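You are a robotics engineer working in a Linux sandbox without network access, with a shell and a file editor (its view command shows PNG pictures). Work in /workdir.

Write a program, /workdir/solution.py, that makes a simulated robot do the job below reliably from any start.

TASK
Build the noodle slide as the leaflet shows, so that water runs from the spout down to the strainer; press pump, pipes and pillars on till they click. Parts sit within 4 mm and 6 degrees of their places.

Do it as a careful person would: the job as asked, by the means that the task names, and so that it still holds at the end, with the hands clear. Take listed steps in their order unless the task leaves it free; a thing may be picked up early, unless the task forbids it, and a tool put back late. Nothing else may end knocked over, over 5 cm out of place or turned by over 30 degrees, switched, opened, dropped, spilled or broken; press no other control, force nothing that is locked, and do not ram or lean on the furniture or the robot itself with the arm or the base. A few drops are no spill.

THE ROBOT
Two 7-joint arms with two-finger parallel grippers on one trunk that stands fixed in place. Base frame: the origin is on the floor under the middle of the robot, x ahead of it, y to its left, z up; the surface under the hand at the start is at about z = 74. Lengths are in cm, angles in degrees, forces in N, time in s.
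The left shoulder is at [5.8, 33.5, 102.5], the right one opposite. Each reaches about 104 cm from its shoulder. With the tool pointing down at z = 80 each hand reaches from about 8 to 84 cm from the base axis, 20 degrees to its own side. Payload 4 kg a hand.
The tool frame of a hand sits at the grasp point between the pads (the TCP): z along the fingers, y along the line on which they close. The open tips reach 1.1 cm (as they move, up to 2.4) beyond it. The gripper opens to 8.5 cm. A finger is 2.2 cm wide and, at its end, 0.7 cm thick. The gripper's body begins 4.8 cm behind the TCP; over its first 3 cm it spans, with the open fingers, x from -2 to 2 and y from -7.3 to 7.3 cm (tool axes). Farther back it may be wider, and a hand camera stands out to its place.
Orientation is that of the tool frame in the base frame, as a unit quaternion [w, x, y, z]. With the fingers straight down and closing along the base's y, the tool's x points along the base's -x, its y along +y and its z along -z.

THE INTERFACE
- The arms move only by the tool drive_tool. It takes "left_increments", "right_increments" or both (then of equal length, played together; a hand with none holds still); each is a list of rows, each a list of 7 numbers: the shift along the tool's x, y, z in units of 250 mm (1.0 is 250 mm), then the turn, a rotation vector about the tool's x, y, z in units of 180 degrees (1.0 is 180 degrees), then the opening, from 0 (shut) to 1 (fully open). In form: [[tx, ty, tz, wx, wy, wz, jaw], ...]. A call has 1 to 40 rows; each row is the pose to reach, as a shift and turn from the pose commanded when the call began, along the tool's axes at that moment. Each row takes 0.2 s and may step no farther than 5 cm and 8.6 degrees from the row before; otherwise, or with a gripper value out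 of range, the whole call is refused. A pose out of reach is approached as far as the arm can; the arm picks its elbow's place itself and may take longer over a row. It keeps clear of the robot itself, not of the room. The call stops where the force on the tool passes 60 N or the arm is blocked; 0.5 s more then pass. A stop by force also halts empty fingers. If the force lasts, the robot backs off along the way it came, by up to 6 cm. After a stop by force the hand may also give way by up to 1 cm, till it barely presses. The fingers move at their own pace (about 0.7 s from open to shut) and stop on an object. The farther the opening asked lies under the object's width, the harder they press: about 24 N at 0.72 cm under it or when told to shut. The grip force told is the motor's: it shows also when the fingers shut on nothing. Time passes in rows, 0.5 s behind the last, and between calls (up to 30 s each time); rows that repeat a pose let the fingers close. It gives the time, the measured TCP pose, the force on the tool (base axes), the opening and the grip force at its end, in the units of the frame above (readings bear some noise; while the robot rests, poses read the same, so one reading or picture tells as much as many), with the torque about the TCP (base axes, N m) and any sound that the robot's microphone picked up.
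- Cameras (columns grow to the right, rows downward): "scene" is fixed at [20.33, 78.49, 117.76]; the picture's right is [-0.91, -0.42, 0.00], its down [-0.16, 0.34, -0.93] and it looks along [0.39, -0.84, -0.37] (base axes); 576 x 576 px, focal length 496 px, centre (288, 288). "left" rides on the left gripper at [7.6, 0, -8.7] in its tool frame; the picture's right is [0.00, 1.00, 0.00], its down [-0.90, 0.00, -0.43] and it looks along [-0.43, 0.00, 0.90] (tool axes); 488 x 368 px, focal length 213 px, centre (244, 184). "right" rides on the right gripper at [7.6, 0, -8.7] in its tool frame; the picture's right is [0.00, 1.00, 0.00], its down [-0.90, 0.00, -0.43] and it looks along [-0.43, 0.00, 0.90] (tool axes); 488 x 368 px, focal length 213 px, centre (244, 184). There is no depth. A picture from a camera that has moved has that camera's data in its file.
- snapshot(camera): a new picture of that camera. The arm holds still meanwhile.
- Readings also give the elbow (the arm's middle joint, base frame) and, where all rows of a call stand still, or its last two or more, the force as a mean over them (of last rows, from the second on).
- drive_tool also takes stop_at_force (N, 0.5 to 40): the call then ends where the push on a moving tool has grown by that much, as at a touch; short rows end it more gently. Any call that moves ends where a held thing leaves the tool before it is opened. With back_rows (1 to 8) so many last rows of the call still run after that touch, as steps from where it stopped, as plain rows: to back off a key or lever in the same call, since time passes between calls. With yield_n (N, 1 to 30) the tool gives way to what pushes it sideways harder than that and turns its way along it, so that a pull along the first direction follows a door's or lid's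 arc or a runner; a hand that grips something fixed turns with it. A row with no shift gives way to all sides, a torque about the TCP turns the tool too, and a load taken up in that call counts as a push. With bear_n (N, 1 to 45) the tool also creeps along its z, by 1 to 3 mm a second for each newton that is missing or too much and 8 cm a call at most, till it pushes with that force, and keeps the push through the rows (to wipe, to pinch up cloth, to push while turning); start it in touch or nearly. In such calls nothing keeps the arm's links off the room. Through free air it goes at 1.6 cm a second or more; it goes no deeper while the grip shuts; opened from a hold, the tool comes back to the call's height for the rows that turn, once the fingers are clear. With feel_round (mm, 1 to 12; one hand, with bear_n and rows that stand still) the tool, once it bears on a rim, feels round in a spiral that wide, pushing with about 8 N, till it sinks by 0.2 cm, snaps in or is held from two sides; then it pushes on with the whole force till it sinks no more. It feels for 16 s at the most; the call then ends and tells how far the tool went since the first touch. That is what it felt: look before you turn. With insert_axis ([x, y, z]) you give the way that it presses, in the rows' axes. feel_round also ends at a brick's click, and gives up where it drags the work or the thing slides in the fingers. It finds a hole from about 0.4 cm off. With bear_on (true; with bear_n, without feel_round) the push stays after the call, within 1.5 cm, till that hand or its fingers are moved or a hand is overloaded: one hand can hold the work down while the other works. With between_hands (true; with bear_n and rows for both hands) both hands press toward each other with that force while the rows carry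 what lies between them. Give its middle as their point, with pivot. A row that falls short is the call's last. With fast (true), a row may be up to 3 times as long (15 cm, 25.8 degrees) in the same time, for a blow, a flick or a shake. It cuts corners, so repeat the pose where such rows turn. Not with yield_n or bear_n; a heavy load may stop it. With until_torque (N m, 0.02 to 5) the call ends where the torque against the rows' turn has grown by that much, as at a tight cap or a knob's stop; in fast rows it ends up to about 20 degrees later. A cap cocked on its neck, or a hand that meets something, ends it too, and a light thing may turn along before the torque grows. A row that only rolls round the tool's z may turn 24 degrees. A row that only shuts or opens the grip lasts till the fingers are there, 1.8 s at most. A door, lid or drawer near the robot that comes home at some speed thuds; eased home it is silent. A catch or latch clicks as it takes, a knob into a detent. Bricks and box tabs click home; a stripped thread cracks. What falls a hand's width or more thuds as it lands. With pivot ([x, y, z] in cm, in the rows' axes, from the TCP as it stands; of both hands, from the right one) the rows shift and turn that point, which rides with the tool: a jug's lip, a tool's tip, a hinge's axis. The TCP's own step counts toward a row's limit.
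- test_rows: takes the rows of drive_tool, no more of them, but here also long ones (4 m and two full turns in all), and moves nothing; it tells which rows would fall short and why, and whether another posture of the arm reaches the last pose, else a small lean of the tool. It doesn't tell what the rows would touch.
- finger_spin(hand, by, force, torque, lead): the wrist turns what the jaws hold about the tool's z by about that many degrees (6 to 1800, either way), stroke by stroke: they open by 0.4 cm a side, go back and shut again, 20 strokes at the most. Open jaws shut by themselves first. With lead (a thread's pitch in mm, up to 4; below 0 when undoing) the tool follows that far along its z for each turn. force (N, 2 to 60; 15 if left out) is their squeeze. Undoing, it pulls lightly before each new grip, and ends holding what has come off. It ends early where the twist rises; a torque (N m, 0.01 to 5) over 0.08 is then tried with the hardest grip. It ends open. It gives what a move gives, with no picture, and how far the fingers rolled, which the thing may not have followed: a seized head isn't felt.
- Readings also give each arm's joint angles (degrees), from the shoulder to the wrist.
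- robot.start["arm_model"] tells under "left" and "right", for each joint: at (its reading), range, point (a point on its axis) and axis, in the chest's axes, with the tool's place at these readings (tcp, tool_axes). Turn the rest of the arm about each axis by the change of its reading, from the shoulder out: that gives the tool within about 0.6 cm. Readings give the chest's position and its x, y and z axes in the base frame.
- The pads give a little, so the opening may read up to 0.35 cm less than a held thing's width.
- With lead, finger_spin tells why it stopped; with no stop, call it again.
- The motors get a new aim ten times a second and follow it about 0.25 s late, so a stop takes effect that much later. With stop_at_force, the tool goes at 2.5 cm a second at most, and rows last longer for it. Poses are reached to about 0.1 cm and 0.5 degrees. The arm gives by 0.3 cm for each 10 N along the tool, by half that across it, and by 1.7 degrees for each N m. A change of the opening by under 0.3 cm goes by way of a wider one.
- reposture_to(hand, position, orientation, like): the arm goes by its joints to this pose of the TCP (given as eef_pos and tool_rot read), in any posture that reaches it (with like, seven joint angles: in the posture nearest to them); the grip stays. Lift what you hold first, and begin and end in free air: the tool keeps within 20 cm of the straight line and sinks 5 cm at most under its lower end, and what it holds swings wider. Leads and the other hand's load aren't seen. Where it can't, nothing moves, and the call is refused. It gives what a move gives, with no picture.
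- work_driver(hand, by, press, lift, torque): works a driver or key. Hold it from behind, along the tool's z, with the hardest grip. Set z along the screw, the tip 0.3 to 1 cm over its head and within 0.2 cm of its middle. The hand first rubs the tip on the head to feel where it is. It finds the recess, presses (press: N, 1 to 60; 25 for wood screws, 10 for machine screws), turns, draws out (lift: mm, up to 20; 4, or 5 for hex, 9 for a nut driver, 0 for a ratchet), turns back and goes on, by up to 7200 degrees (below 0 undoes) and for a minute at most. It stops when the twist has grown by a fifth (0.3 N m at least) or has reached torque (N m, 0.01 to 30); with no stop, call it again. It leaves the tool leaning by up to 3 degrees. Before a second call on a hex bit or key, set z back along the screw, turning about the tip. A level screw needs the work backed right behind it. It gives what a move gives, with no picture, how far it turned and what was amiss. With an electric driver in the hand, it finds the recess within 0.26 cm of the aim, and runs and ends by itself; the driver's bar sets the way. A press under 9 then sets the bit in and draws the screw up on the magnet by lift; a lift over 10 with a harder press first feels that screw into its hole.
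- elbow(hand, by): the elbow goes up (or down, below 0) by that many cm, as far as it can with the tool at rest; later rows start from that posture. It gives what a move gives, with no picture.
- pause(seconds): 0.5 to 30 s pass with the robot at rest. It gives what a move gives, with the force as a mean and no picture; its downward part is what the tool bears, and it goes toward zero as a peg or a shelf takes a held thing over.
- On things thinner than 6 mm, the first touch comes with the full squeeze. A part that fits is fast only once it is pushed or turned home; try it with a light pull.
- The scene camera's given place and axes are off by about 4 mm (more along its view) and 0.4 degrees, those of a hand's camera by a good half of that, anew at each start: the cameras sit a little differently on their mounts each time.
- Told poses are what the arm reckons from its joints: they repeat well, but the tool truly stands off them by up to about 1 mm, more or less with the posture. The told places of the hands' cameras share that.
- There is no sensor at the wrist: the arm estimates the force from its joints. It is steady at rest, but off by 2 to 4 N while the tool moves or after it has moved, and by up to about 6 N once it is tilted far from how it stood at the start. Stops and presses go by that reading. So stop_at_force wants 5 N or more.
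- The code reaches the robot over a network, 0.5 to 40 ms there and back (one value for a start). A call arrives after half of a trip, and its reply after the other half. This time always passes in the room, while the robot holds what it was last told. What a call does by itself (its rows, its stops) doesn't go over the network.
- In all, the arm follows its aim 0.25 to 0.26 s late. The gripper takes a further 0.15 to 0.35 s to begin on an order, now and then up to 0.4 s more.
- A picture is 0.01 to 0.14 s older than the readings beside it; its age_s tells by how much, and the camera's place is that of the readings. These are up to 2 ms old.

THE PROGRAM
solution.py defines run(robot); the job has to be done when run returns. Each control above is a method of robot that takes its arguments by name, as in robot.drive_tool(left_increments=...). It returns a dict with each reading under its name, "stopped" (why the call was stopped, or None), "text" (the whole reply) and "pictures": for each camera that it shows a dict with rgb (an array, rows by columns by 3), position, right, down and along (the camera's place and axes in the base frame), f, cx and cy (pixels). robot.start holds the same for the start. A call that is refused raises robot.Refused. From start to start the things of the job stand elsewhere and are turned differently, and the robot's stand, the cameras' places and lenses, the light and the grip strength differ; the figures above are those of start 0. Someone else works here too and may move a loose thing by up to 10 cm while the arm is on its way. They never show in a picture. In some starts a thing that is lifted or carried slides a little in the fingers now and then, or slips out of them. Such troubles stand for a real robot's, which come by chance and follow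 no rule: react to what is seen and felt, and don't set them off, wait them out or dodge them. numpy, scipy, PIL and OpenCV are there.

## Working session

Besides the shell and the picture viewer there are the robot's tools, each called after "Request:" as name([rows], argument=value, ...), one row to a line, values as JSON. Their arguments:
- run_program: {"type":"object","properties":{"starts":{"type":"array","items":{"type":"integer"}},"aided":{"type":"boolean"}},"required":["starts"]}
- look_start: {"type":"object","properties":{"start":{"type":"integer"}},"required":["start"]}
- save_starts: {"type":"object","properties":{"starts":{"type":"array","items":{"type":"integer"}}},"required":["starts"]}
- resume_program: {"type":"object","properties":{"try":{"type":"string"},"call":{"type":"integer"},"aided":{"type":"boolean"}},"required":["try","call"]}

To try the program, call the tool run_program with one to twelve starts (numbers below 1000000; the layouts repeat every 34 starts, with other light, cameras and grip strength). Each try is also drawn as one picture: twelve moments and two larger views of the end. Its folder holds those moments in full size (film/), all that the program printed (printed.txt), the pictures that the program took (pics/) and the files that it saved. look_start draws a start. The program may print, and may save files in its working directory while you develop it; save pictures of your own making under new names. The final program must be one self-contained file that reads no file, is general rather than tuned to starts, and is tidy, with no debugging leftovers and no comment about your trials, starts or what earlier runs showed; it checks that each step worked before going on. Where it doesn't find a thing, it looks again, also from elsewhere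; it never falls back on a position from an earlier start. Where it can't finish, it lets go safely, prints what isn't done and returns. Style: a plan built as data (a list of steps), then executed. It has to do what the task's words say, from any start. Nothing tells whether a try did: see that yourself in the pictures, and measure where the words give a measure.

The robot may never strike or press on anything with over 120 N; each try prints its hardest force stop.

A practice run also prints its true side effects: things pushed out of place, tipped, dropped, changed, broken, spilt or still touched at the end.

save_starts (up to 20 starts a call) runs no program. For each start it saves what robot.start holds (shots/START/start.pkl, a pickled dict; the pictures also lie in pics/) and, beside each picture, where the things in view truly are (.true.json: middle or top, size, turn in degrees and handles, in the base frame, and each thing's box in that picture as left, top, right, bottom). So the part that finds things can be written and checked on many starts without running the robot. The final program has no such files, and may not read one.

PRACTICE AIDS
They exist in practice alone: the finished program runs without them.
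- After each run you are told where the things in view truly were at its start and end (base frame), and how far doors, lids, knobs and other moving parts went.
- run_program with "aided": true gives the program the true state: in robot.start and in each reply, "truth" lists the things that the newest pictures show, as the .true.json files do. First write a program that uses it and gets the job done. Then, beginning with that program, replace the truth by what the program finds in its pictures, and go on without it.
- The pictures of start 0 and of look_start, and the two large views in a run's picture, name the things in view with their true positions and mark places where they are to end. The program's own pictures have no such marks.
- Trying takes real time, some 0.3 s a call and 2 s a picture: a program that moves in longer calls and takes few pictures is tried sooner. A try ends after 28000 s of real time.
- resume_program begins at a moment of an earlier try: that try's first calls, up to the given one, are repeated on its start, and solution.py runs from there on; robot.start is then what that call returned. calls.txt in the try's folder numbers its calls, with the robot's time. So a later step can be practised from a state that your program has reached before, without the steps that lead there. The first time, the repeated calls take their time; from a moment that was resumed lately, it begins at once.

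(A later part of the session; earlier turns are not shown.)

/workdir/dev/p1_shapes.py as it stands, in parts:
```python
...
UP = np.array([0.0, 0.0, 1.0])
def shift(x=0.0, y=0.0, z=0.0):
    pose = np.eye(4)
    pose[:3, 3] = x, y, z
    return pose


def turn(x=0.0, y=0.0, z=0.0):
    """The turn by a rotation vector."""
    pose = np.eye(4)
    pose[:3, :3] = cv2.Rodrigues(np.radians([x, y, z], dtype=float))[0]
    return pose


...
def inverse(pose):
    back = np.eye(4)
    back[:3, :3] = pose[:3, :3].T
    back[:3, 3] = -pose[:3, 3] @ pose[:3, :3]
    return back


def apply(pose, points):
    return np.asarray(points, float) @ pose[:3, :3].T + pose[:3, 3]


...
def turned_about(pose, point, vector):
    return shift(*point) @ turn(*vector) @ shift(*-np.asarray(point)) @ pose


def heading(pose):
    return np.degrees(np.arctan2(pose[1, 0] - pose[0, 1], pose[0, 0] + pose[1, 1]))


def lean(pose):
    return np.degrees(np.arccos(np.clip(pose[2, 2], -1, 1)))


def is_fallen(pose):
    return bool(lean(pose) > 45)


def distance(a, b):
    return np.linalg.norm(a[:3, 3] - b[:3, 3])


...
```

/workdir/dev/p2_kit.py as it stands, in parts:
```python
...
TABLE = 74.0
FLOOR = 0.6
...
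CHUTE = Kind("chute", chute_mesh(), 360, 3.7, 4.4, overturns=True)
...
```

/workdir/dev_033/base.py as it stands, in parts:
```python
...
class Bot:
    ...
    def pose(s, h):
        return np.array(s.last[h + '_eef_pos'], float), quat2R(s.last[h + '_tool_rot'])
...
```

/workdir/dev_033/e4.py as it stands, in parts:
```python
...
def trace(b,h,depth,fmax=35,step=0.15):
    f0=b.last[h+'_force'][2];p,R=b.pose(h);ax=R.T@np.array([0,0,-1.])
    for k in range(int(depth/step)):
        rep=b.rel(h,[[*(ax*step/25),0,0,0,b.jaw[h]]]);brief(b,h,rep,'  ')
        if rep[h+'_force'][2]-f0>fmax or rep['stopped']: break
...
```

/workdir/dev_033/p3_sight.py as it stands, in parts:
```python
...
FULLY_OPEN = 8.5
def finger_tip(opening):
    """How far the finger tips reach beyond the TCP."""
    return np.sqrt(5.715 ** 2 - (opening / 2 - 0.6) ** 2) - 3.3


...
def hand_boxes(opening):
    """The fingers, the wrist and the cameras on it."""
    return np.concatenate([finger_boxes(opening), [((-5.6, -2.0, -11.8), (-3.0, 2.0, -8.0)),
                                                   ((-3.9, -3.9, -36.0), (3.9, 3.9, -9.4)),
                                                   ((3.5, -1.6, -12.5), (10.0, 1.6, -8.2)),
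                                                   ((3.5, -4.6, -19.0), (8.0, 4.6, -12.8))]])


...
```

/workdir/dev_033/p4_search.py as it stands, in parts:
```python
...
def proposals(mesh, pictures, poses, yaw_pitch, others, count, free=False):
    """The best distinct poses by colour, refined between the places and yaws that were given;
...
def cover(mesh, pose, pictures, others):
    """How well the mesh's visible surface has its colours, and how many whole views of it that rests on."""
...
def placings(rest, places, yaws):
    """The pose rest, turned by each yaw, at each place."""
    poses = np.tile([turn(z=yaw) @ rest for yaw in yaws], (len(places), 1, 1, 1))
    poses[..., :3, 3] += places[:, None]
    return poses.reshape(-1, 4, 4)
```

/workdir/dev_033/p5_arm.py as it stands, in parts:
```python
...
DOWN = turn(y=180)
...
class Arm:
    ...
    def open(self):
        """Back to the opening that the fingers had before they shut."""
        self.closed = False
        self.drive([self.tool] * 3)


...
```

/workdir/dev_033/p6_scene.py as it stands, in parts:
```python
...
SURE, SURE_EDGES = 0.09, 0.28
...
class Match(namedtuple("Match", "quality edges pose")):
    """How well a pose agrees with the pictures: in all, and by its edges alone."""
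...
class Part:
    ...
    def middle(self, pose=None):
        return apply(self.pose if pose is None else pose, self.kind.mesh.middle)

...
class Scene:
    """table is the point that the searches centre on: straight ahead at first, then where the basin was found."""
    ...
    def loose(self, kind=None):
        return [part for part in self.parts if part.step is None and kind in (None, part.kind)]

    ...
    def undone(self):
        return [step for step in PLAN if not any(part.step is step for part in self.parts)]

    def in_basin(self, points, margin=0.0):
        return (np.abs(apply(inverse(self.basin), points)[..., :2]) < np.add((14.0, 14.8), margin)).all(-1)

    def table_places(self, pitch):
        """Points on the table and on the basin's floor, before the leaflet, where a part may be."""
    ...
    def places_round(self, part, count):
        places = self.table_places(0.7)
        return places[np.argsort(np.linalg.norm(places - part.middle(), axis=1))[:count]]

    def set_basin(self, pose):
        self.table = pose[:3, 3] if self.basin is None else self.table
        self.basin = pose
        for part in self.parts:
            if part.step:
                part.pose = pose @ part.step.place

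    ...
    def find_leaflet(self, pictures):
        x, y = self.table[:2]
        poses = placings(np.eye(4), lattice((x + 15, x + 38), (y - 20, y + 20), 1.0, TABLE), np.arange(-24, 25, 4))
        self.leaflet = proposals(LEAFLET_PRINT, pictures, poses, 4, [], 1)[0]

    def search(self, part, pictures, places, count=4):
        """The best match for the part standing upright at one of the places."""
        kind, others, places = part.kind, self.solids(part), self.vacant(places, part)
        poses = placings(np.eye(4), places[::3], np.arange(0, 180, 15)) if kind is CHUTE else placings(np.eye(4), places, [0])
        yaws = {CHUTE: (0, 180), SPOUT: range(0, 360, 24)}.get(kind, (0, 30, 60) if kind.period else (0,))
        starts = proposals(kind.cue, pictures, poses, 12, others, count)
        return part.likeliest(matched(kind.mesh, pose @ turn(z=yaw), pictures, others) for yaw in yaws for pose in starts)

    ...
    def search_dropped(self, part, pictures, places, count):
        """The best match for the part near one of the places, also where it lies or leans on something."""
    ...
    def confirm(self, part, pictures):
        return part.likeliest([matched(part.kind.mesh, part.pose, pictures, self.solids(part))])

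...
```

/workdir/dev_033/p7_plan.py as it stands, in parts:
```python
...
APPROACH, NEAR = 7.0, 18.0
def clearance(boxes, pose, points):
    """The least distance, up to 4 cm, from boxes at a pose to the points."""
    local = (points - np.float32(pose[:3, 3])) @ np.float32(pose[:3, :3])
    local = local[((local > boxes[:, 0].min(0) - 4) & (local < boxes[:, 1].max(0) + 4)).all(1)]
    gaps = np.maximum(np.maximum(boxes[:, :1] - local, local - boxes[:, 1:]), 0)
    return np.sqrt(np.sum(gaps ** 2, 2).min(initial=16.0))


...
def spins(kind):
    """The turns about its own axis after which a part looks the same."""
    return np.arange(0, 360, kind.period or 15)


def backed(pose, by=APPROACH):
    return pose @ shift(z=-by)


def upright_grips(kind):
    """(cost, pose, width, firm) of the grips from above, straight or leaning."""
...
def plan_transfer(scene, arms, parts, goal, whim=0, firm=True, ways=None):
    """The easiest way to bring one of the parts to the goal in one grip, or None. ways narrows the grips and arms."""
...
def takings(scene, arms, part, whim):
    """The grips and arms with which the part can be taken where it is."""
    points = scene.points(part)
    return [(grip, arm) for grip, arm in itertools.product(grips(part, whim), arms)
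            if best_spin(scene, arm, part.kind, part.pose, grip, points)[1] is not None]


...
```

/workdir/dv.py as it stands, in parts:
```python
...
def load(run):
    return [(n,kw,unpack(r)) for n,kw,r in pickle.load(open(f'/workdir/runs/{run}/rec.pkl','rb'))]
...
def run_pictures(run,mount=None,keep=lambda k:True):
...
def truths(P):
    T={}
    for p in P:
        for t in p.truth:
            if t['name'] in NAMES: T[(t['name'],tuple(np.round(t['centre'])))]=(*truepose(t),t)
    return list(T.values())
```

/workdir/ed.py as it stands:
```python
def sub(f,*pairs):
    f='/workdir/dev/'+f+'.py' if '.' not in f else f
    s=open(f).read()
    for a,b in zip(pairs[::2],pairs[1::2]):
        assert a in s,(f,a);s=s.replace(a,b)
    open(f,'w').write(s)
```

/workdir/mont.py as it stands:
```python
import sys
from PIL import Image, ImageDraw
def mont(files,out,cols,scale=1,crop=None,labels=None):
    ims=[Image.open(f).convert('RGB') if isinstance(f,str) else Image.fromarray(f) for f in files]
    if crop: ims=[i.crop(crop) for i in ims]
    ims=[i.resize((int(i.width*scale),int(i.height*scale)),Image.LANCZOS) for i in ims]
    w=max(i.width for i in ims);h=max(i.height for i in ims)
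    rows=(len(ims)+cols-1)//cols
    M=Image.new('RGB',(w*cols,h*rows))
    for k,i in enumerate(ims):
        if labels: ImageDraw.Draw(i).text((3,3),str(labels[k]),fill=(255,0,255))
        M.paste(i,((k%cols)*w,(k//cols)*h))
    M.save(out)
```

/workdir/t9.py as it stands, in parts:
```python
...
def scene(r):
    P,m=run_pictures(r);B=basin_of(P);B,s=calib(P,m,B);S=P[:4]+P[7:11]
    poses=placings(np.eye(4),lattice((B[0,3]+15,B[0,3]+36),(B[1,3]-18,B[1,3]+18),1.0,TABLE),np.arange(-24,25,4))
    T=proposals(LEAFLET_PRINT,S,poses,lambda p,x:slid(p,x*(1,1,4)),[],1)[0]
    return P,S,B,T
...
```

```bash
cd /workdir; cat > e.py <<'EOF'
from ed import sub
sub('p6_scene','''    """The pose with its quality; that a part lies on its side needs more proof than that it stands."""
    share, views = cover(mesh, pose, pictures, others)
    return Match(support * share * views / (views + 0.3) / (1.6 if is_fallen(pose) else 1), support, pose)
''','''    share, views = cover(mesh, pose, pictures, others)
    return Match(support * share * views / (views + 0.3), support, pose)
''',
'''    misses counts how often it was wanted and not seen; doubts are places where it wrongly seemed to be.
    """

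    def __init__(self, kind):
        self.kind, self.pose, self.step = kind, None, None
        self.misses, self.doubts = 0, []
''','''    misses counts how often it was wanted and not seen; doubts are places where it wrongly seemed to be.
    """

    def __init__(self, kind):
        self.kind, self.pose, self.step = kind, None, None
        self.misses, self.doubts, self.dropped = 0, [], False
''',
'''        """The best of the matches; each doubt about its place counts against a match."""
        def trust(pose):
            return 0.6 ** sum(np.linalg.norm(self.middle(pose) - place) < 2.5 for place in self.doubts)
''','''        """The best of the matches. Each doubt about its place counts against a match, and so
        does lying, unless the part has been dropped."""
        def trust(pose):
            doubts = sum(np.linalg.norm(self.middle(pose) - place) < 2.5 for place in self.doubts)
            return 0.6 ** (doubts + (is_fallen(pose) and not self.dropped))
''',
'''    def settled(self, kind, pose):
        """The nearest pose in which a part stands or lies flat on the ground."""
        x, y, _ = apply(pose, kind.mesh.middle)
        ground = shift(x, y, TABLE + FLOOR * self.in_basin((x, y, TABLE)))
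        if is_fallen(pose):
            return ground @ turn(z=np.degrees(np.arctan2(pose[1, 2], pose[0, 2]))) @ kind.fallen
        return ground @ turn(z=heading(pose))
''','''    def ground(self, kind, pose):
        """The point of the table or of the basin's floor under a part at this pose."""
        x, y, _ = apply(pose, kind.mesh.middle * UP)
        return shift(x, y, TABLE + FLOOR * self.in_basin((x, y, TABLE)))

    def settled(self, kind, pose):
        """The nearest pose in which a part stands or lies flat on the ground."""
        rest = max((rest @ turn(z=spin) for rest in kind.rests for spin in kind.spins), key=lambda rest: rest[2, :3] @ pose[2, :3])
        return self.ground(kind, pose) @ turn(z=heading(pose @ inverse(rest))) @ rest
''')
EOF
python e.py; grep -n "TEST\|chute\|strainer" runs/033_start104/trace.txt | tail -40 | cut -c1-220
```

```text
287:[492]     find_parts ->  chute:[70.3 34.6] brown pipe:[ 62.7 -19.3] spout:[31.7 15.3] 5s
289:[492] attempt  set a chute on the red pillar 4
290:[492] pick  T(1.2 left chute <[70.32 34.64 74.  ] yaw47.9 lean0.0> tilt6 o5.9 [0.  0.  3.7] 0 0)
292:[497]     relocate ->  chuteNone 
293:[497]    !! pick the chute isn't where it was
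294:[497]    !! fit_part the chute isn't where it was
295:[497]    !! attempt the chute isn't where it was
305:[516]     find_parts ->  chute:[63.1 24.3] brown pipe:[ 62.6 -19.3] spout:[31.6 15.5] 4s
307:[516] attempt  set a chute on the red pillar 4
308:[516] pick  T(1.2 left chute <[63.05 24.27 74.  ] yaw-118.6 lean0.0> tilt0 o5.9 [0.  0.  3.7] 0 0)
309:[520]     relocate ->  chuteNone 
310:[520]    !! pick the chute isn't where it was
311:[520]    !! fit_part the chute isn't where it was
312:[520]    !! attempt the chute isn't where it was
321:[538]     find_parts ->  chute:None brown pipe:[ 62.7 -19.3] spout:[31.6 15.3] 4s
323:[538] attempt  set a chute on the red pillar 5
324:[538]    !! attempt the chute isn't to be seen
335:[558]     find_parts ->  chute:[64.5 26.5] brown pipe:[ 62.7 -19.2] spout:[31.6 15.3] 4s
337:[558] attempt  set a chute on the red pillar 5
338:[558] pick  T(0.6 left chute <[64.51 26.5  74.  ] yaw-121.9 lean0.0> tilt0 o5.9 [0.  0.  3.7] 0 0)
339:[562]     relocate ->  chuteNone 
340:[562]    !! pick the chute isn't where it was
341:[562]    !! fit_part the chute isn't where it was
342:[562]    !! attempt the chute isn't where it was
351:[580]     find_parts ->  chute:None brown pipe:[ 62.6 -19.3] spout:[31.7 15.3] 6s
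353:[580] attempt  set a chute on the red pillar 6
354:[580]    !! attempt the chute isn't to be seen
363:[598]     find_parts ->  chute:None brown pipe:[ 62.7 -19.3] spout:[31.7 15.3] 4s
365:[598] attempt  set a chute on the red pillar 6
366:[598]    !! attempt the chute isn't to be seen
376:[617]     find_parts ->  chute:None brown pipe:[ 62.7 -19.3] spout:[31.7 15.4] 5s
378:[617] attempt  set a chute on the red pillar 7
379:[617]    !! attempt the chute isn't to be seen
389:[636]     find_parts ->  chute:[66.9 29.6] brown pipe:[ 62.6 -19.2] spout:[31.7 15.3] 4s
391:[636] attempt  set a chute on the red pillar 7
392:[636] pick  T(2.8 left chute <[66.93 29.57 74.  ] yaw55.0 lean0.0> tilt6 o5.9 [0.  0.  3.7] 0 0)
393:[640]     relocate ->  chuteNone 
394:[640]    !! pick the chute isn't where it was
395:[640]    !! fit_part the chute isn't where it was
396:[640]    !! attempt the chute isn't where it was
```

```bash
cd /workdir; cat t48.py; cat t61.py t62.py
```

```text
# rebuild the scene at the end of a run from its last survey -> sc_RUN.pkl (poses only)
from dv import *
import re
def rebuild(run):
    tr=open(f'runs/{run}/trace.txt').read()
    L=pickle.load(open(f'runs/{run}/rec.pkl','rb'));snaps=[k for k,l in enumerate(L) if l[0]=='snapshot']
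    c=[int(x) for x in re.findall(r'\[(\d+)\]\s+find_parts',tr)][-1];ks=[k for k in snaps if k<=c][-8:]
    P,mount=run_pictures(run,keep=lambda k:k in ks)
    m=re.findall(r'track_basin -> \w+ <\[([^\]]*)\] yaw([-\d.]+)',tr)[-1]
    sc=Scene();sc.set_basin(shift(*np.array(m[0].split(),float))@turn(z=float(m[1])))
    last=re.findall(r'\] attempt +(.*) \d+\n',tr)[-1]
    for st in PLAN:
        if st.text==last: break
        p=sc.loose(st.kind)[0];p.step=st
    sc.set_basin(sc.basin);sc.find_leaflet(P);sc.find_parts(P);sc.find_toppled(P)
    pickle.dump((sc.basin,sc.leaflet,[(p.pose,p.step and PLAN.index(p.step) if False else ([i for i,s in enumerate(PLAN) if s is p.step] or [None])[0]) for p in sc.parts]),open(f'sc_{run}.pkl','wb'))
    return sc
def scene_of(run):
    b,l,ps=pickle.load(open(f'sc_{run}.pkl','rb'));sc=Scene();sc.set_basin(b);sc.leaflet=l
    for p,(pose,i) in zip(sc.parts,ps): p.pose=pose;p.step=None if i is None else PLAN[i]
    s=pickle.load(open('shots/0/start.pkl','rb'))
    class R: start=s
    return sc,[Arm(R,'left'),Arm(R,'right')]
if __name__=='__main__':
    for run in sys.argv[1:]:
        sc=rebuild(run);st=sc.undone()[0];p=sc.loose(st.kind)[0]
        print(run,st.text,sc.basin[:3,3].round(1),None if p.pose is None else (p.pose[:3,3].round(1),p.pose[:3,2].round(2)))
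from dv import *
out=[]
for d in sorted(glob.glob('shots/*/start.pkl'),key=lambda s:int(s.split('/')[1])):
    s=pickle.load(open(d,'rb'));r=[]
    for h in('left','right'):
        p=Picture(s['pictures'][h],8.5,np.zeros(6));px=p.project(lattice((40,75),(-50,40),1.0,74));c=p.sample(p.rgb,px[p.shows(px)])
        r.append(np.percentile(c.mean(1),70))
    out.append((int(d.split('/')[1]),*r))
o=np.array(out);print(len(o),np.percentile(o[:,1:],[0,5,25,50,75,90,95,100]).round())
print([(int(a),round(b),round(c)) for a,b,c in o if max(b,c)>243])
from dv import *
P,m=run_pictures('033_start112',keep=lambda k:k in(466,488))
p=P[0];T=[t for t in truths(P) if t[0]=='spout'][0][1];print(T[:3,3],heading(T))
u=p.project(apply(T,[(x,0,2.4) for x in(2.5,3.5,4.5)]+[(x,y,2.4) for x in(3,4.5) for y in(-1.2,1.2)]));print(p.sample(p.rgb,u).round(),p.gains)
c=(220,130,360,230);cr=lambda a:cv2.resize(a[c[1]:c[3],c[0]:c[2]],None,fx=3,fy=3,interpolation=cv2.INTER_NEAREST)
g=lambda a:np.dstack([a*255]*3).astype(np.uint8)
cv2.imwrite('v/a.png',np.hstack([cr(p.rgb.astype(np.uint8)),cr(g(p.shades[PALE])),cr(g(p.shades[TAN]))])[...,::-1])
```

```bash
cd /workdir; cat > e.py <<'EOF'
from ed import sub
sub('p2_kit','''        self.cue = cue or mesh
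''','''        self.cues = [cue, mesh] if cue else [mesh]
''')
sub('p4_search','x * (1, 1, 1.3, 16, 16, 0)','x * (1, 1, 1.3, 16, 16, 16)')
sub('p6_scene','''def best(matches):
''','''def standings(kind, places):
    """Upright poses at the places; only a chute is so long that its yaw counts from the first."""
    return placings(np.eye(4), places[::3], np.arange(0, 180, 15)) if kind is CHUTE else placings(np.eye(4), places, [0])


def best(matches):
''',
'''        poses = placings(np.eye(4), places[::3], np.arange(0, 180, 15)) if kind is CHUTE else placings(np.eye(4), places, [0])
        yaws = {CHUTE''','''        yaws = {CHUTE''',
'''proposals(kind.cue, pictures, poses, 12, others, count)''','''proposals(kind.cues[0], pictures, standings(kind, places), 12, others, count)''',
'''        lying, standing = placings(kind.fallen, places[::2], np.arange(0, 360, 10)), placings(np.eye(4), places, [0])
        starts = [turned_about(pose, apply(pose, mesh.middle), (0, 0, yaw))
                  for pose in proposals(mesh, pictures, lying, 8, others, count)
                  for yaw in range(0, 360, 45 if mesh.radius < 4 else 180)]
        starts += [pose for poses in (lying, standing) for pose in proposals(mesh, pictures, poses, 0, others, count // 2, True)]
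''','''        lying = placings(kind.sides[0], places[::2], np.arange(0, 360, 10))
        starts = [self.ground(kind, pose) @ turn(z=heading(pose @ inverse(kind.sides[0])) + yaw) @ rest
                  for cue in kind.cues for pose in proposals(cue, pictures, lying, 8, others, count)
                  for yaw in range(0, 360, 45 if max(mesh.high - mesh.low) < 8 else 180) for rest in kind.rests[1:]]
        starts += [pose for poses in (lying, standings(kind, places))
                   for pose in proposals(mesh, pictures, poses, 0, others, count // 2, True)]
''',
'''            searches = [self.search] + [self.search_dropped] * (part.kind.fallen is not None)
            return [search(part, pictures, places, 12) for search in searches]
''','''            return [search(part, pictures, places, 12) for search in (self.search, self.search_dropped)]
''',
'''            if part.pose is not None and part.kind.fallen is not None:
                found, places = self.confirm(part, pictures), self.places_round(part, 300)
                if found.quality < 3 * SURE:
''','''            if part.pose is not None:
                found, places = self.confirm(part, pictures), self.places_round(part, 300)
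                if found.quality < 3 * SURE or part.dropped:
''')
EOF
python e.py; cat > t64.py <<'EOF'
# finder on a recorded survey: t64.py RUN:call  (the 8 pictures up to that call); truth for what stands, finder for what has fallen
from dv import *
import re
def survey_scene(run,c):
    tr=open(f'runs/{run}/trace.txt').read()
    L=pickle.load(open(f'runs/{run}/rec.pkl','rb'));ks=[k for k,l in enumerate(L) if l[0]=='snapshot' and k<=c][-8:]
    P,mount=run_pictures(run,keep=lambda k:k in ks)
    m=[m for m in re.findall(r'\[(\d+)\]\s+track_basin -> \w+ <\[([^\]]*)\] yaw([-\d.]+)',tr) if int(m[0])<=c][-1]
    sc=Scene();sc.set_basin(shift(*np.array(m[1].split(),float))@turn(z=float(m[2])));sc.find_leaflet(P);truth={}
    for k,pose,t in truths(P):
        c=[p for p in sc.loose(KIND[k]) if p not in truth]
        if not c: continue
        st=[s for s in sc.undone() if s.kind is KIND[k] and distance(sc.basin@s.place,pose)<.6 and t['tilt']<4]
        if st: c[0].step=st[0];continue
        c[0].pose=pose if t['tilt']<2 and t['foot_top_z'][0]<74.1 else None;truth[c[0]]=t
    sc.set_basin(sc.basin);return sc,P,truth
def err(p,pose,t):
    if pose is None: return 'None'
    return f"d{np.linalg.norm(apply(pose,p.kind.mesh.middle)-t['centre']):.1f} t{lean(pose)-t['tilt']:.0f}"
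if __name__=='__main__':
  for a in sys.argv[1:]:
    run,c=a.split(':');sc,P,truth=survey_scene(run,int(c));places=sc.table_places(1.0);ims=[]
    for p,t in truth.items():
        if p.pose is not None: continue
        p.dropped=True;t0=time.time();m=sc.search_dropped(p,P,places,12);u=sc.search(p,P,places,12)
        print(a,p.kind.name,t['tilt'],t['centre'],f'{m.quality:.2f}',err(p,m.pose,t),f'upright {u.quality:.2f}',f'{time.time()-t0:.0f}s',flush=True)
        if m.quality>SURE: p.pose=m.pose
EOF
grep -n "find_parts" runs/033_start104/trace.txt | cut -c1-60 | head -5; grep -n "find_parts" runs/033_start113/trace.txt | cut -c1-60 | head -6;  grep -n "find_parts" runs/032_start76/trace.txt | cut -c1-60 | tail -3
```

```text
2:[20]     find_parts ->  chute:[48.3 30.5] chute:[36.8 40. 
134:[270]     find_parts ->  chute:[48.5 30.4] chute:[36.8 3
187:[350]     find_parts ->  chute:None brown pipe:[ 62.7 -1
199:[368]     find_parts ->  chute:[66.7 29.5] brown pipe:[ 
217:[392]     find_parts ->  chute:None brown pipe:[ 62.7 -1
2:[20]     find_parts ->  chute:[56.1 35. ] chute:[65.5 35. 
65:[155]     find_parts ->  chute:[56.2 35. ] chute:[65.6 35
80:[184]     find_parts ->  chute:[56.2 35. ] chute:[65.6 35
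89:[203]     find_parts ->  chute:[56.1 35. ] chute:[65.6 35
98:[222]     find_parts ->  chute:[56.2 35. ] chute:[65.6 35
106:[240]     find_parts ->  chute:[56.2 35. ] chute:[65.6 3
13:[69]     find_parts ->  chute:[54.2 20. ] chute:[61.1 21.
113:[269]     find_parts ->  chute:[54.2 19.9] chute:[61.1 2
284:[550]     find_parts ->  brown pipe:[ 52.4 -24.2] spout:
```

```bash
cd /workdir; grep -n "track_basin\|look_again" runs/032_start76/trace.txt | tail -8 | cut -c1-120; (python t64.py 033_start104:350 033_start104:368 033_start104:392 033_start104:538 > o1.txt 2>&1 &  python t64.py 033_start113:155 033_start113:184 033_start113:203 033_start113:222 033_start113:240 > o2.txt 2>&1; wait); cat o1.txt o2.txt
```

```text
337:[788]     track_basin -> False <[56.53 -8.04 74.  ] yaw-0.0 lean0.0> 
338:[788]    !! look_again the basin isn't to be seen
339:[788] look_again 
340:[806]     track_basin -> False <[56.53 -8.04 74.  ] yaw-0.0 lean0.0> 
341:[806]    !! look_again the basin isn't to be seen
342:[806] look_again 
343:[824]     track_basin -> False <[56.53 -8.04 74.  ] yaw-0.0 lean0.0> 
344:[824]    !! look_again the basin isn't to be seen
033_start104:350 chute 79 [66.1, 30.4, 75.9] 0.34 d0.1 t-1 upright 0.07 33s
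033_start104:368 chute 79 [66.1, 30.4, 75.9] 0.31 d0.1 t-1 upright 0.06 28s
033_start104:392 chute 79 [66.1, 30.4, 75.9] 0.32 d0.2 t-1 upright 0.07 32s
033_start104:538 chute 79 [66.1, 30.4, 75.9] 0.30 d0.4 t1 upright 0.07 31s
033_start113:155 strainer 73 [69.3, -29.5, 77.3] 0.21 d0.1 t2 upright 0.06 60s
033_start113:184 strainer 73 [69.2, -29.7, 77.3] 0.21 d0.2 t0 upright 0.06 59s
033_start113:203 strainer 73 [69.2, -29.7, 77.3] 0.21 d0.2 t2 upright 0.05 50s
033_start113:222 strainer 73 [69.2, -29.7, 77.3] 0.21 d0.2 t2 upright 0.06 44s
033_start113:240 strainer 73 [69.2, -29.7, 77.3] 0.22 d0.1 t2 upright 0.07 46s
```

```bash
cd /workdir; cat > e.py <<'EOF'
from ed import sub
sub('p7_plan','''def spins(kind):
    """The turns about its own axis after which a part looks the same."""
    return np.arange(0, 360, kind.period or 15)


''','',
'spins(kind))','kind.spins)','spins(part.kind))','part.kind.spins)',
'''def fallen_grips(kind):
    """The same for a part on its side: at any height along it, the finger tips reach past its axis by a bite."""
    points, top = kind.mesh.points, kind.mesh.high[2]
    heights = [0.9, *np.linspace(4.3, top - 1.9, int(top / 3.3) + 1)] if top > 5 else [0.9, 1.6, 0.5 * top]
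    for height in heights:
        width = 2 * points[np.abs(points[:, 2] - height) < 1.1, 1].max()
        for pitch, sign, bite in itertools.product((42, 48, 54, 66, 78, 90, 102, 114, 126), (1, -1), (1.6, 1.1, 0.7, 0.35, 0)):
            if bite + 1.1 * abs(np.cos(np.radians(pitch))) > 0.65:
                yield (abs(pitch - 46) / 12 + abs(height - 0.6 * top) / 2 + 2 * (1.6 - bite),
                       backed(shift(z=height) @ turn(y=sign * pitch) @ DOWN, finger_tip(width) - bite), width, False)
''','''@functools.cache
def side_grips(kind):
    """The same from the side, for a fallen part: the finger tips reach past its axis by a bite.

    A chute or a spout is taken at its socket, with the pads before and behind it; a chute's is flat there.
    """
    points, top, ways = kind.mesh.points, kind.mesh.high[2], []
    yaws, heights = (0,), [0.9, *np.linspace(4.3, top - 1.9, int(top / 3.3) + 1)] if top > 5 else [0.9, 1.6, 0.5 * top]
    if kind.period == 360:
        yaws, heights = (90, 270), (0.1, 0.4, 0.7)
    for yaw, height, pitch, sign, bite in itertools.product(yaws, heights, SIDE_PITCHES, (1, -1), (1.6, 1.1, 0.7, 0.35, 0)):
        tips = shift(z=height) @ turn(z=yaw) @ turn(y=sign * pitch) @ DOWN @ shift(z=bite - 0.9 * (kind is CHUTE))
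        x, y, z = apply(inverse(tips), points).T
        width = 2 * np.abs(y[(np.abs(x) < 1.1) & (z < 0)]).max(initial=0)
        pose = backed(tips, finger_tip(min(width, FULLY_OPEN)))
        if (bite + 1.1 * abs(np.cos(np.radians(pitch))) > 0.65 and 1 < width < 7.9
                and clearance(hand_boxes(width + 0.6), pose, points) > 0.15):
            ways.append((abs(pitch - 46) / 12 + abs(height - 0.6 * top) / 2 + 2 * (1.6 - bite), pose, width, False))
    return ways
''',
'''APPROACH, NEAR = 7.0, 18.0
''','''APPROACH, NEAR = 7.0, 18.0
SIDE_PITCHES = (42, 48, 54, 66, 72, 78, 90, 102, 114, 126, 132, 138)
''',
'''    ways = fallen_grips(part.kind) if is_fallen(part.pose) else upright_grips(part.kind)
''','''    ways = upright_grips(part.kind)
    if is_fallen(part.pose):
        ways = side_grips(part.kind) + [(cost, pose, width, False) for cost, pose, width, _ in ways]
''',
'''        for pose in placings(rest, places[:1], range(0, 360 if is_fallen(rest) else part.kind.period or 1, 45)):
            if clearance''','''        for pose in turnings(part.kind, rest, places[0]):
            if clearance''',
'''def stations(scene, part, rest):''','''def turnings(kind, rest, place):
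    """The pose rest at the place, turned by the yaws that make a difference."""
    return placings(rest, place[None], range(0, 360 if is_fallen(rest) else kind.period or 1, 45))


def stations(scene, part, rest):''',
'''        home, mover.pose = mover.pose, station
        if mover in parts and is_fallen(station):
            onward = plan_transfer(scene, arms, [mover], shift(*station[:2, 3], TABLE), firm=False)
        else:
''','''        home, mover.pose = mover.pose, scene.settled(mover.kind, station)
        if mover in parts and is_fallen(station):
            ways, place = takings(scene, arms, mover, 0), scene.ground(mover.kind, station)[:3, 3]
            onward = ways and any(plan_transfer(scene, arms, [mover], pose, firm=False, ways=ways)
                                  for release in mover.kind.releases for pose in turnings(mover.kind, release, place))
        else:
''',
'''        rests = [np.eye(4)] * bool(ways) + [mover.kind.fallen] * (bool(ways) and is_fallen(mover.pose))
        for station in itertools.chain(*(itertools.islice(stations(scene, mover, rest), 64) for rest in rests)):
''','''        rests = mover.kind.releases + mover.kind.sides if is_fallen(mover.pose) else [np.eye(4)]
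        for station in itertools.chain(*(itertools.islice(stations(scene, mover, rest), 64) for rest in rests if ways)):
''',
'''is_fallen(mover.pose) > is_fallen(station)):''','''lean(mover.pose) - lean(station) > 45):''')
EOF
python e.py; cat > t63.py <<'EOF'
import time;t=time.time()
from dv import *
for k,kind in KIND.items():
    t=time.time();g=side_grips(kind);print(k,len(g),sorted(Counter((round(lean(p@DOWN)),round(float(w),1)) for c,p,w,f in g).items()),round(time.time()-t,1))
EOF
python t63.py
```

```text
pump 294 [((42, 3.6), 30), ((48, 3.6), 30), ((54, 3.6), 24), ((66, 3.6), 24), ((72, 3.6), 24), ((78, 3.6), 18), ((90, 3.6), 18), ((102, 3.6), 18), ((114, 3.6), 24), ((126, 3.6), 24), ((132, 3.6), 30), ((138, 3.6), 30)] 0.1
sleeve 294 [((42, 4.3), 30), ((48, 4.3), 30), ((54, 4.3), 24), ((66, 4.3), 24), ((72, 4.3), 24), ((78, 4.3), 18), ((90, 4.3), 18), ((102, 4.3), 18), ((114, 4.3), 24), ((126, 4.3), 24), ((132, 4.3), 30), ((138, 4.3), 30)] 0.1
pot 294 [((42, 4.7), 10), ((42, 4.8), 15), ((42, 4.9), 5), ((48, 4.6), 10), ((48, 4.7), 5), ((48, 4.8), 15), ((54, 4.6), 8), ((54, 4.7), 8), ((54, 4.8), 8), ((66, 4.6), 8), ((66, 4.7), 8), ((66, 4.8), 8), ((72, 4.6), 8), ((72, 4.7), 12), ((72, 4.8), 4), ((78, 4.6), 6), ((78, 4.7), 12), ((90, 4.6), 6), ((90, 4.7), 12), ((102, 4.6), 6), ((102, 4.7), 12), ((114, 4.5), 1), ((114, 4.6), 8), ((114, 4.7), 10), ((114, 4.8), 5), ((126, 4.5), 2), ((126, 4.6), 8), ((126, 4.7), 10), ((126, 4.8), 4), ((132, 4.4), 2), ((132, 4.5), 4), ((132, 4.6), 10), ((132, 4.7), 8), ((132, 4.8), 6), ((138, 4.4), 2), ((138, 4.5), 5), ((138, 4.6), 9), ((138, 4.7), 8), ((138, 4.8), 5), ((138, 4.9), 1)] 0.3
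strainer 285 [((42, 7.1), 4), ((42, 7.2), 4), ((42, 7.5), 20), ((48, 6.8), 4), ((48, 6.9), 4), ((48, 7.4), 10), ((48, 7.5), 10), ((54, 6.7), 6), ((54, 7.1), 4), ((54, 7.2), 4), ((54, 7.5), 8), ((66, 6.5), 6), ((66, 6.8), 4), ((66, 6.9), 4), ((66, 7.2), 8), ((72, 6.4), 7), ((72, 6.8), 4), ((72, 6.9), 4), ((72, 7.1), 8), ((78, 6.4), 6), ((78, 6.8), 6), ((78, 7.1), 6), ((90, 6.4), 6), ((90, 6.8), 6), ((90, 7.1), 6), ((102, 6.4), 6), ((102, 6.8), 6), ((102, 7.1), 6), ((114, 6.1), 1), ((114, 6.4), 3), ((114, 6.5), 4), ((114, 6.6), 1), ((114, 6.8), 5), ((114, 6.9), 2), ((114, 7.0), 1), ((114, 7.1), 4), ((114, 7.2), 3), ((126, 6.1), 1), ((126, 6.2), 2), ((126, 6.5), 4), ((126, 6.6), 4), ((126, 6.8), 2), ((126, 6.9), 1), ((126, 7.0), 4), ((126, 7.1), 1), ((126, 7.2), 1), ((126, 7.3), 2), ((126, 7.4), 2), ((132, 5.8), 1), ((132, 6.0), 1), ((132, 6.1), 1), ((132, 6.2), 1), ((132, 6.4), 3), ((132, 6.5), 3), ((132, 6.6), 7), ((132, 6.8), 2), ((132, 6.9), 1), ((132, 7.0), 1), ((132, 7.1), 4), ((132, 7.2), 1), ((132, 7.3), 2), ((132, 7.4), 1), ((132, 7.5), 1), ((138, 5.8), 1), ((138, 6.0), 1), ((138, 6.1), 1), ((138, 6.2), 1), ((138, 6.3), 1), ((138, 6.4), 3), ((138, 6.5), 2), ((138, 6.6), 7), ((138, 6.8), 2), ((138, 6.9), 1), ((138, 7.0), 3), ((138, 7.1), 1), ((138, 7.2), 1), ((138, 7.3), 3), ((138, 7.5), 2)] 0.4
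green 490 [((42, 1.8), 40), ((42, 2.7), 10), ((48, 1.8), 40), ((48, 2.7), 10), ((54, 1.8), 32), ((54, 2.7), 8), ((66, 1.8), 32), ((66, 2.7), 8), ((72, 1.8), 32), ((72, 2.7), 8), ((78, 1.8), 24), ((78, 2.7), 6), ((90, 1.8), 24), ((90, 2.7), 6), ((102, 1.8), 24), ((102, 2.7), 6), ((114, 1.8), 32), ((114, 2.7), 8), ((126, 1.8), 32), ((126, 2.7), 8), ((132, 1.8), 40), ((132, 2.7), 10), ((138, 1.8), 40), ((138, 2.7), 10)] 0.2
brown 392 [((42, 1.8), 30), ((42, 2.7), 10), ((48, 1.8), 30), ((48, 2.7), 10), ((54, 1.8), 24), ((54, 2.7), 8), ((66, 1.8), 24), ((66, 2.7), 8), ((72, 1.8), 24), ((72, 2.7), 8), ((78, 1.8), 18), ((78, 2.7), 6), ((90, 1.8), 18), ((90, 2.7), 6), ((102, 1.8), 18), ((102, 2.7), 6), ((114, 1.8), 24), ((114, 2.7), 8), ((126, 1.8), 24), ((126, 2.7), 8), ((132, 1.8), 30), ((132, 2.7), 10), ((138, 1.8), 30), ((138, 2.7), 10)] 0.2
red 649 [((42, 2.0), 58), ((42, 3.2), 5), ((48, 2.0), 60), ((48, 3.2), 6), ((54, 2.0), 48), ((54, 3.2), 8), ((66, 2.0), 48), ((66, 3.2), 8), ((72, 2.0), 48), ((72, 3.2), 8), ((78, 2.0), 36), ((78, 3.2), 6), ((90, 2.0), 36), ((90, 3.2), 6), ((102, 2.0), 36), ((102, 3.2), 6), ((114, 2.0), 46), ((114, 3.2), 8), ((126, 2.0), 39), ((126, 3.2), 16), ((132, 2.0), 43), ((132, 3.2), 20), ((138, 2.0), 34), ((138, 3.2), 20)] 0.5
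yellow 482 [((42, 2.0), 40), ((42, 3.2), 9), ((48, 2.0), 40), ((48, 3.2), 10), ((54, 2.0), 32), ((54, 3.2), 8), ((66, 2.0), 32), ((66, 3.2), 8), ((72, 2.0), 32), ((72, 3.2), 8), ((78, 2.0), 24), ((78, 3.2), 6), ((90, 2.0), 24), ((90, 3.2), 6), ((102, 2.0), 24), ((102, 3.2), 6), ((114, 2.0), 30), ((114, 3.2), 8), ((126, 2.0), 24), ((126, 3.2), 16), ((132, 2.0), 30), ((132, 3.2), 20), ((138, 2.0), 25), ((138, 3.2), 20)] 0.3
blue 372 [((42, 2.0), 30), ((42, 3.2), 10), ((48, 2.0), 30), ((48, 3.2), 10), ((54, 2.0), 24), ((54, 3.2), 8), ((66, 2.0), 24), ((66, 3.2), 8), ((72, 2.0), 24), ((72, 3.2), 8), ((78, 2.0), 18), ((78, 3.2), 6), ((90, 2.0), 18), ((90, 3.2), 6), ((102, 2.0), 18), ((102, 3.2), 6), ((114, 2.0), 22), ((114, 3.2), 8), ((126, 2.0), 16), ((126, 3.2), 16), ((132, 2.0), 12), ((132, 3.2), 20), ((138, 2.0), 10), ((138, 3.2), 20)] 0.2
white 293 [((42, 3.1), 1), ((42, 3.2), 28), ((48, 3.1), 1), ((48, 3.2), 29), ((54, 3.2), 24), ((66, 3.2), 24), ((72, 3.2), 24), ((78, 3.2), 18), ((90, 3.2), 18), ((102, 3.2), 18), ((114, 3.2), 24), ((126, 3.2), 24), ((132, 3.2), 30), ((138, 3.2), 30)] 0.1
chute 166 [((90, 3.9), 12), ((102, 3.9), 12), ((114, 3.9), 24), ((126, 3.9), 28), ((132, 3.9), 42), ((138, 3.9), 48)] 0.3
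spout 8 [((132, 3.2), 4), ((138, 3.2), 4)] 0.0
```

```bash
cd /workdir; cat > e.py <<'EOF'
from ed import sub
sub('p7_plan','''        x, y, z = apply(inverse(tips), points).T
        width = 2 * np.abs(y[(np.abs(x) < 1.1) & (z < 0)]).max(initial=0)
        pose = backed(tips, finger_tip(min(width, FULLY_OPEN)))
        if (bite + 1.1 * abs(np.cos(np.radians(pitch))) > 0.65 and 1 < width < 7.9
                and clearance(hand_boxes(width + 0.6), pose, points) > 0.15):
''','''        width, firmly = (span(apply(inverse(tips), points), rim) for rim in (0, 0.3))
        pose = backed(tips, finger_tip(width))
        if (bite + 1.1 * abs(np.cos(np.radians(pitch))) > 0.65 and max(width - 0.3, 1) < firmly and width < 7.9
                and clearance(hand_boxes(width + 0.6), pose, points) > 0.15):
''',
'''@functools.cache
''','''def span(points, rim):
    """The width of what lies between the pads, a rim of theirs left out; points are given from the finger tips."""
    x, y, z = points.T
    return 2 * np.abs(y[(np.abs(x) < 1.1 - rim) & (np.abs(y) < FULLY_OPEN / 2) & (z < -rim)]).max(initial=0)


@functools.cache
''')
EOF
python e.py; python t63.py | cut -c1-420
```

```text
pump 294 [((42, 3.6), 30), ((48, 3.6), 30), ((54, 3.6), 24), ((66, 3.6), 24), ((72, 3.6), 24), ((78, 3.6), 18), ((90, 3.6), 18), ((102, 3.6), 18), ((114, 3.6), 24), ((126, 3.6), 24), ((132, 3.6), 30), ((138, 3.6), 30)] 0.2
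sleeve 294 [((42, 4.3), 30), ((48, 4.3), 30), ((54, 4.3), 24), ((66, 4.3), 24), ((72, 4.3), 24), ((78, 4.3), 18), ((90, 4.3), 18), ((102, 4.3), 18), ((114, 4.3), 24), ((126, 4.3), 24), ((132, 4.3), 30), ((138, 4.3), 30)] 0.1
pot 294 [((42, 4.7), 10), ((42, 4.8), 15), ((42, 4.9), 5), ((48, 4.6), 10), ((48, 4.7), 5), ((48, 4.8), 15), ((54, 4.6), 8), ((54, 4.7), 8), ((54, 4.8), 8), ((66, 4.6), 8), ((66, 4.7), 8), ((66, 4.8), 8), ((72, 4.6), 8), ((72, 4.7), 12), ((72, 4.8), 4), ((78, 4.6), 6), ((78, 4.7), 12), ((90, 4.6), 6), ((90, 4.7), 12), ((102, 4.6), 6), ((102, 4.7), 12), ((114, 4.5), 1), ((114, 4.6), 8), ((114, 4.7), 10), ((114, 4.8), 
strainer 214 [((42, 7.1), 4), ((42, 7.5), 15), ((48, 6.8), 4), ((48, 6.9), 4), ((48, 7.4), 5), ((48, 7.5), 10), ((54, 6.7), 3), ((54, 7.2), 4), ((66, 6.5), 6), ((66, 6.8), 4), ((66, 6.9), 4), ((66, 7.2), 4), ((72, 6.4), 7), ((72, 6.8), 4), ((72, 6.9), 4), ((72, 7.1), 8), ((78, 6.4), 6), ((78, 6.8), 6), ((78, 7.1), 6), ((90, 6.4), 6), ((90, 6.8), 6), ((90, 7.1), 6), ((102, 6.4), 6), ((102, 6.8), 6), ((102, 7.1), 6), (
green 490 [((42, 1.8), 40), ((42, 2.7), 10), ((48, 1.8), 40), ((48, 2.7), 10), ((54, 1.8), 32), ((54, 2.7), 8), ((66, 1.8), 32), ((66, 2.7), 8), ((72, 1.8), 32), ((72, 2.7), 8), ((78, 1.8), 24), ((78, 2.7), 6), ((90, 1.8), 24), ((90, 2.7), 6), ((102, 1.8), 24), ((102, 2.7), 6), ((114, 1.8), 32), ((114, 2.7), 8), ((126, 1.8), 32), ((126, 2.7), 8), ((132, 1.8), 40), ((132, 2.7), 10), ((138, 1.8), 40), ((138, 2.7), 10)]
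brown 392 [((42, 1.8), 30), ((42, 2.7), 10), ((48, 1.8), 30), ((48, 2.7), 10), ((54, 1.8), 24), ((54, 2.7), 8), ((66, 1.8), 24), ((66, 2.7), 8), ((72, 1.8), 24), ((72, 2.7), 8), ((78, 1.8), 18), ((78, 2.7), 6), ((90, 1.8), 18), ((90, 2.7), 6), ((102, 1.8), 18), ((102, 2.7), 6), ((114, 1.8), 24), ((114, 2.7), 8), ((126, 1.8), 24), ((126, 2.7), 8), ((132, 1.8), 30), ((132, 2.7), 10), ((138, 1.8), 30), ((138, 2.7), 10)]
red 631 [((42, 2.0), 58), ((42, 3.2), 5), ((48, 2.0), 60), ((48, 3.2), 6), ((54, 2.0), 48), ((54, 3.2), 8), ((66, 2.0), 48), ((66, 3.2), 8), ((72, 2.0), 48), ((72, 3.2), 8), ((78, 2.0), 36), ((78, 3.2), 6), ((90, 2.0), 36), ((90, 3.2), 6), ((102, 2.0), 36), ((102, 3.2), 6), ((114, 2.0), 46), ((114, 3.2), 8), ((126, 2.0), 39), ((126, 3.2), 8), ((132, 2.0), 43), ((132, 3.2), 10), ((138, 2.0), 34), ((138, 3.2), 20)] 0.5
yellow 464 [((42, 2.0), 40), ((42, 3.2), 9), ((48, 2.0), 40), ((48, 3.2), 10), ((54, 2.0), 32), ((54, 3.2), 8), ((66, 2.0), 32), ((66, 3.2), 8), ((72, 2.0), 32), ((72, 3.2), 8), ((78, 2.0), 24), ((78, 3.2), 6), ((90, 2.0), 24), ((90, 3.2), 6), ((102, 2.0), 24), ((102, 3.2), 6), ((114, 2.0), 30), ((114, 3.2), 8), ((126, 2.0), 24), ((126, 3.2), 8), ((132, 2.0), 30), ((132, 3.2), 10), ((138, 2.0), 25), ((138, 3.2), 20)]
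blue 354 [((42, 2.0), 30), ((42, 3.2), 10), ((48, 2.0), 30), ((48, 3.2), 10), ((54, 2.0), 24), ((54, 3.2), 8), ((66, 2.0), 24), ((66, 3.2), 8), ((72, 2.0), 24), ((72, 3.2), 8), ((78, 2.0), 18), ((78, 3.2), 6), ((90, 2.0), 18), ((90, 3.2), 6), ((102, 2.0), 18), ((102, 3.2), 6), ((114, 2.0), 22), ((114, 3.2), 8), ((126, 2.0), 16), ((126, 3.2), 8), ((132, 2.0), 12), ((132, 3.2), 10), ((138, 2.0), 10), ((138, 3.2), 20)] 
white 286 [((42, 3.2), 26), ((48, 3.2), 27), ((54, 3.2), 23), ((66, 3.2), 24), ((72, 3.2), 24), ((78, 3.2), 18), ((90, 3.2), 18), ((102, 3.2), 18), ((114, 3.2), 24), ((126, 3.2), 24), ((132, 3.2), 30), ((138, 3.2), 30)] 0.1
chute 236 [((72, 3.9), 16), ((78, 3.9), 12), ((90, 3.9), 18), ((102, 3.9), 22), ((114, 3.9), 38), ((126, 3.9), 36), ((132, 3.9), 48), ((138, 3.9), 46)] 0.6
spout 296 [((54, 3.2), 16), ((66, 3.2), 32), ((72, 3.2), 32), ((78, 3.2), 24), ((90, 3.2), 24), ((102, 3.2), 24), ((114, 3.2), 36), ((126, 3.2), 28), ((132, 3.2), 40), ((138, 3.2), 40)] 0.2
```

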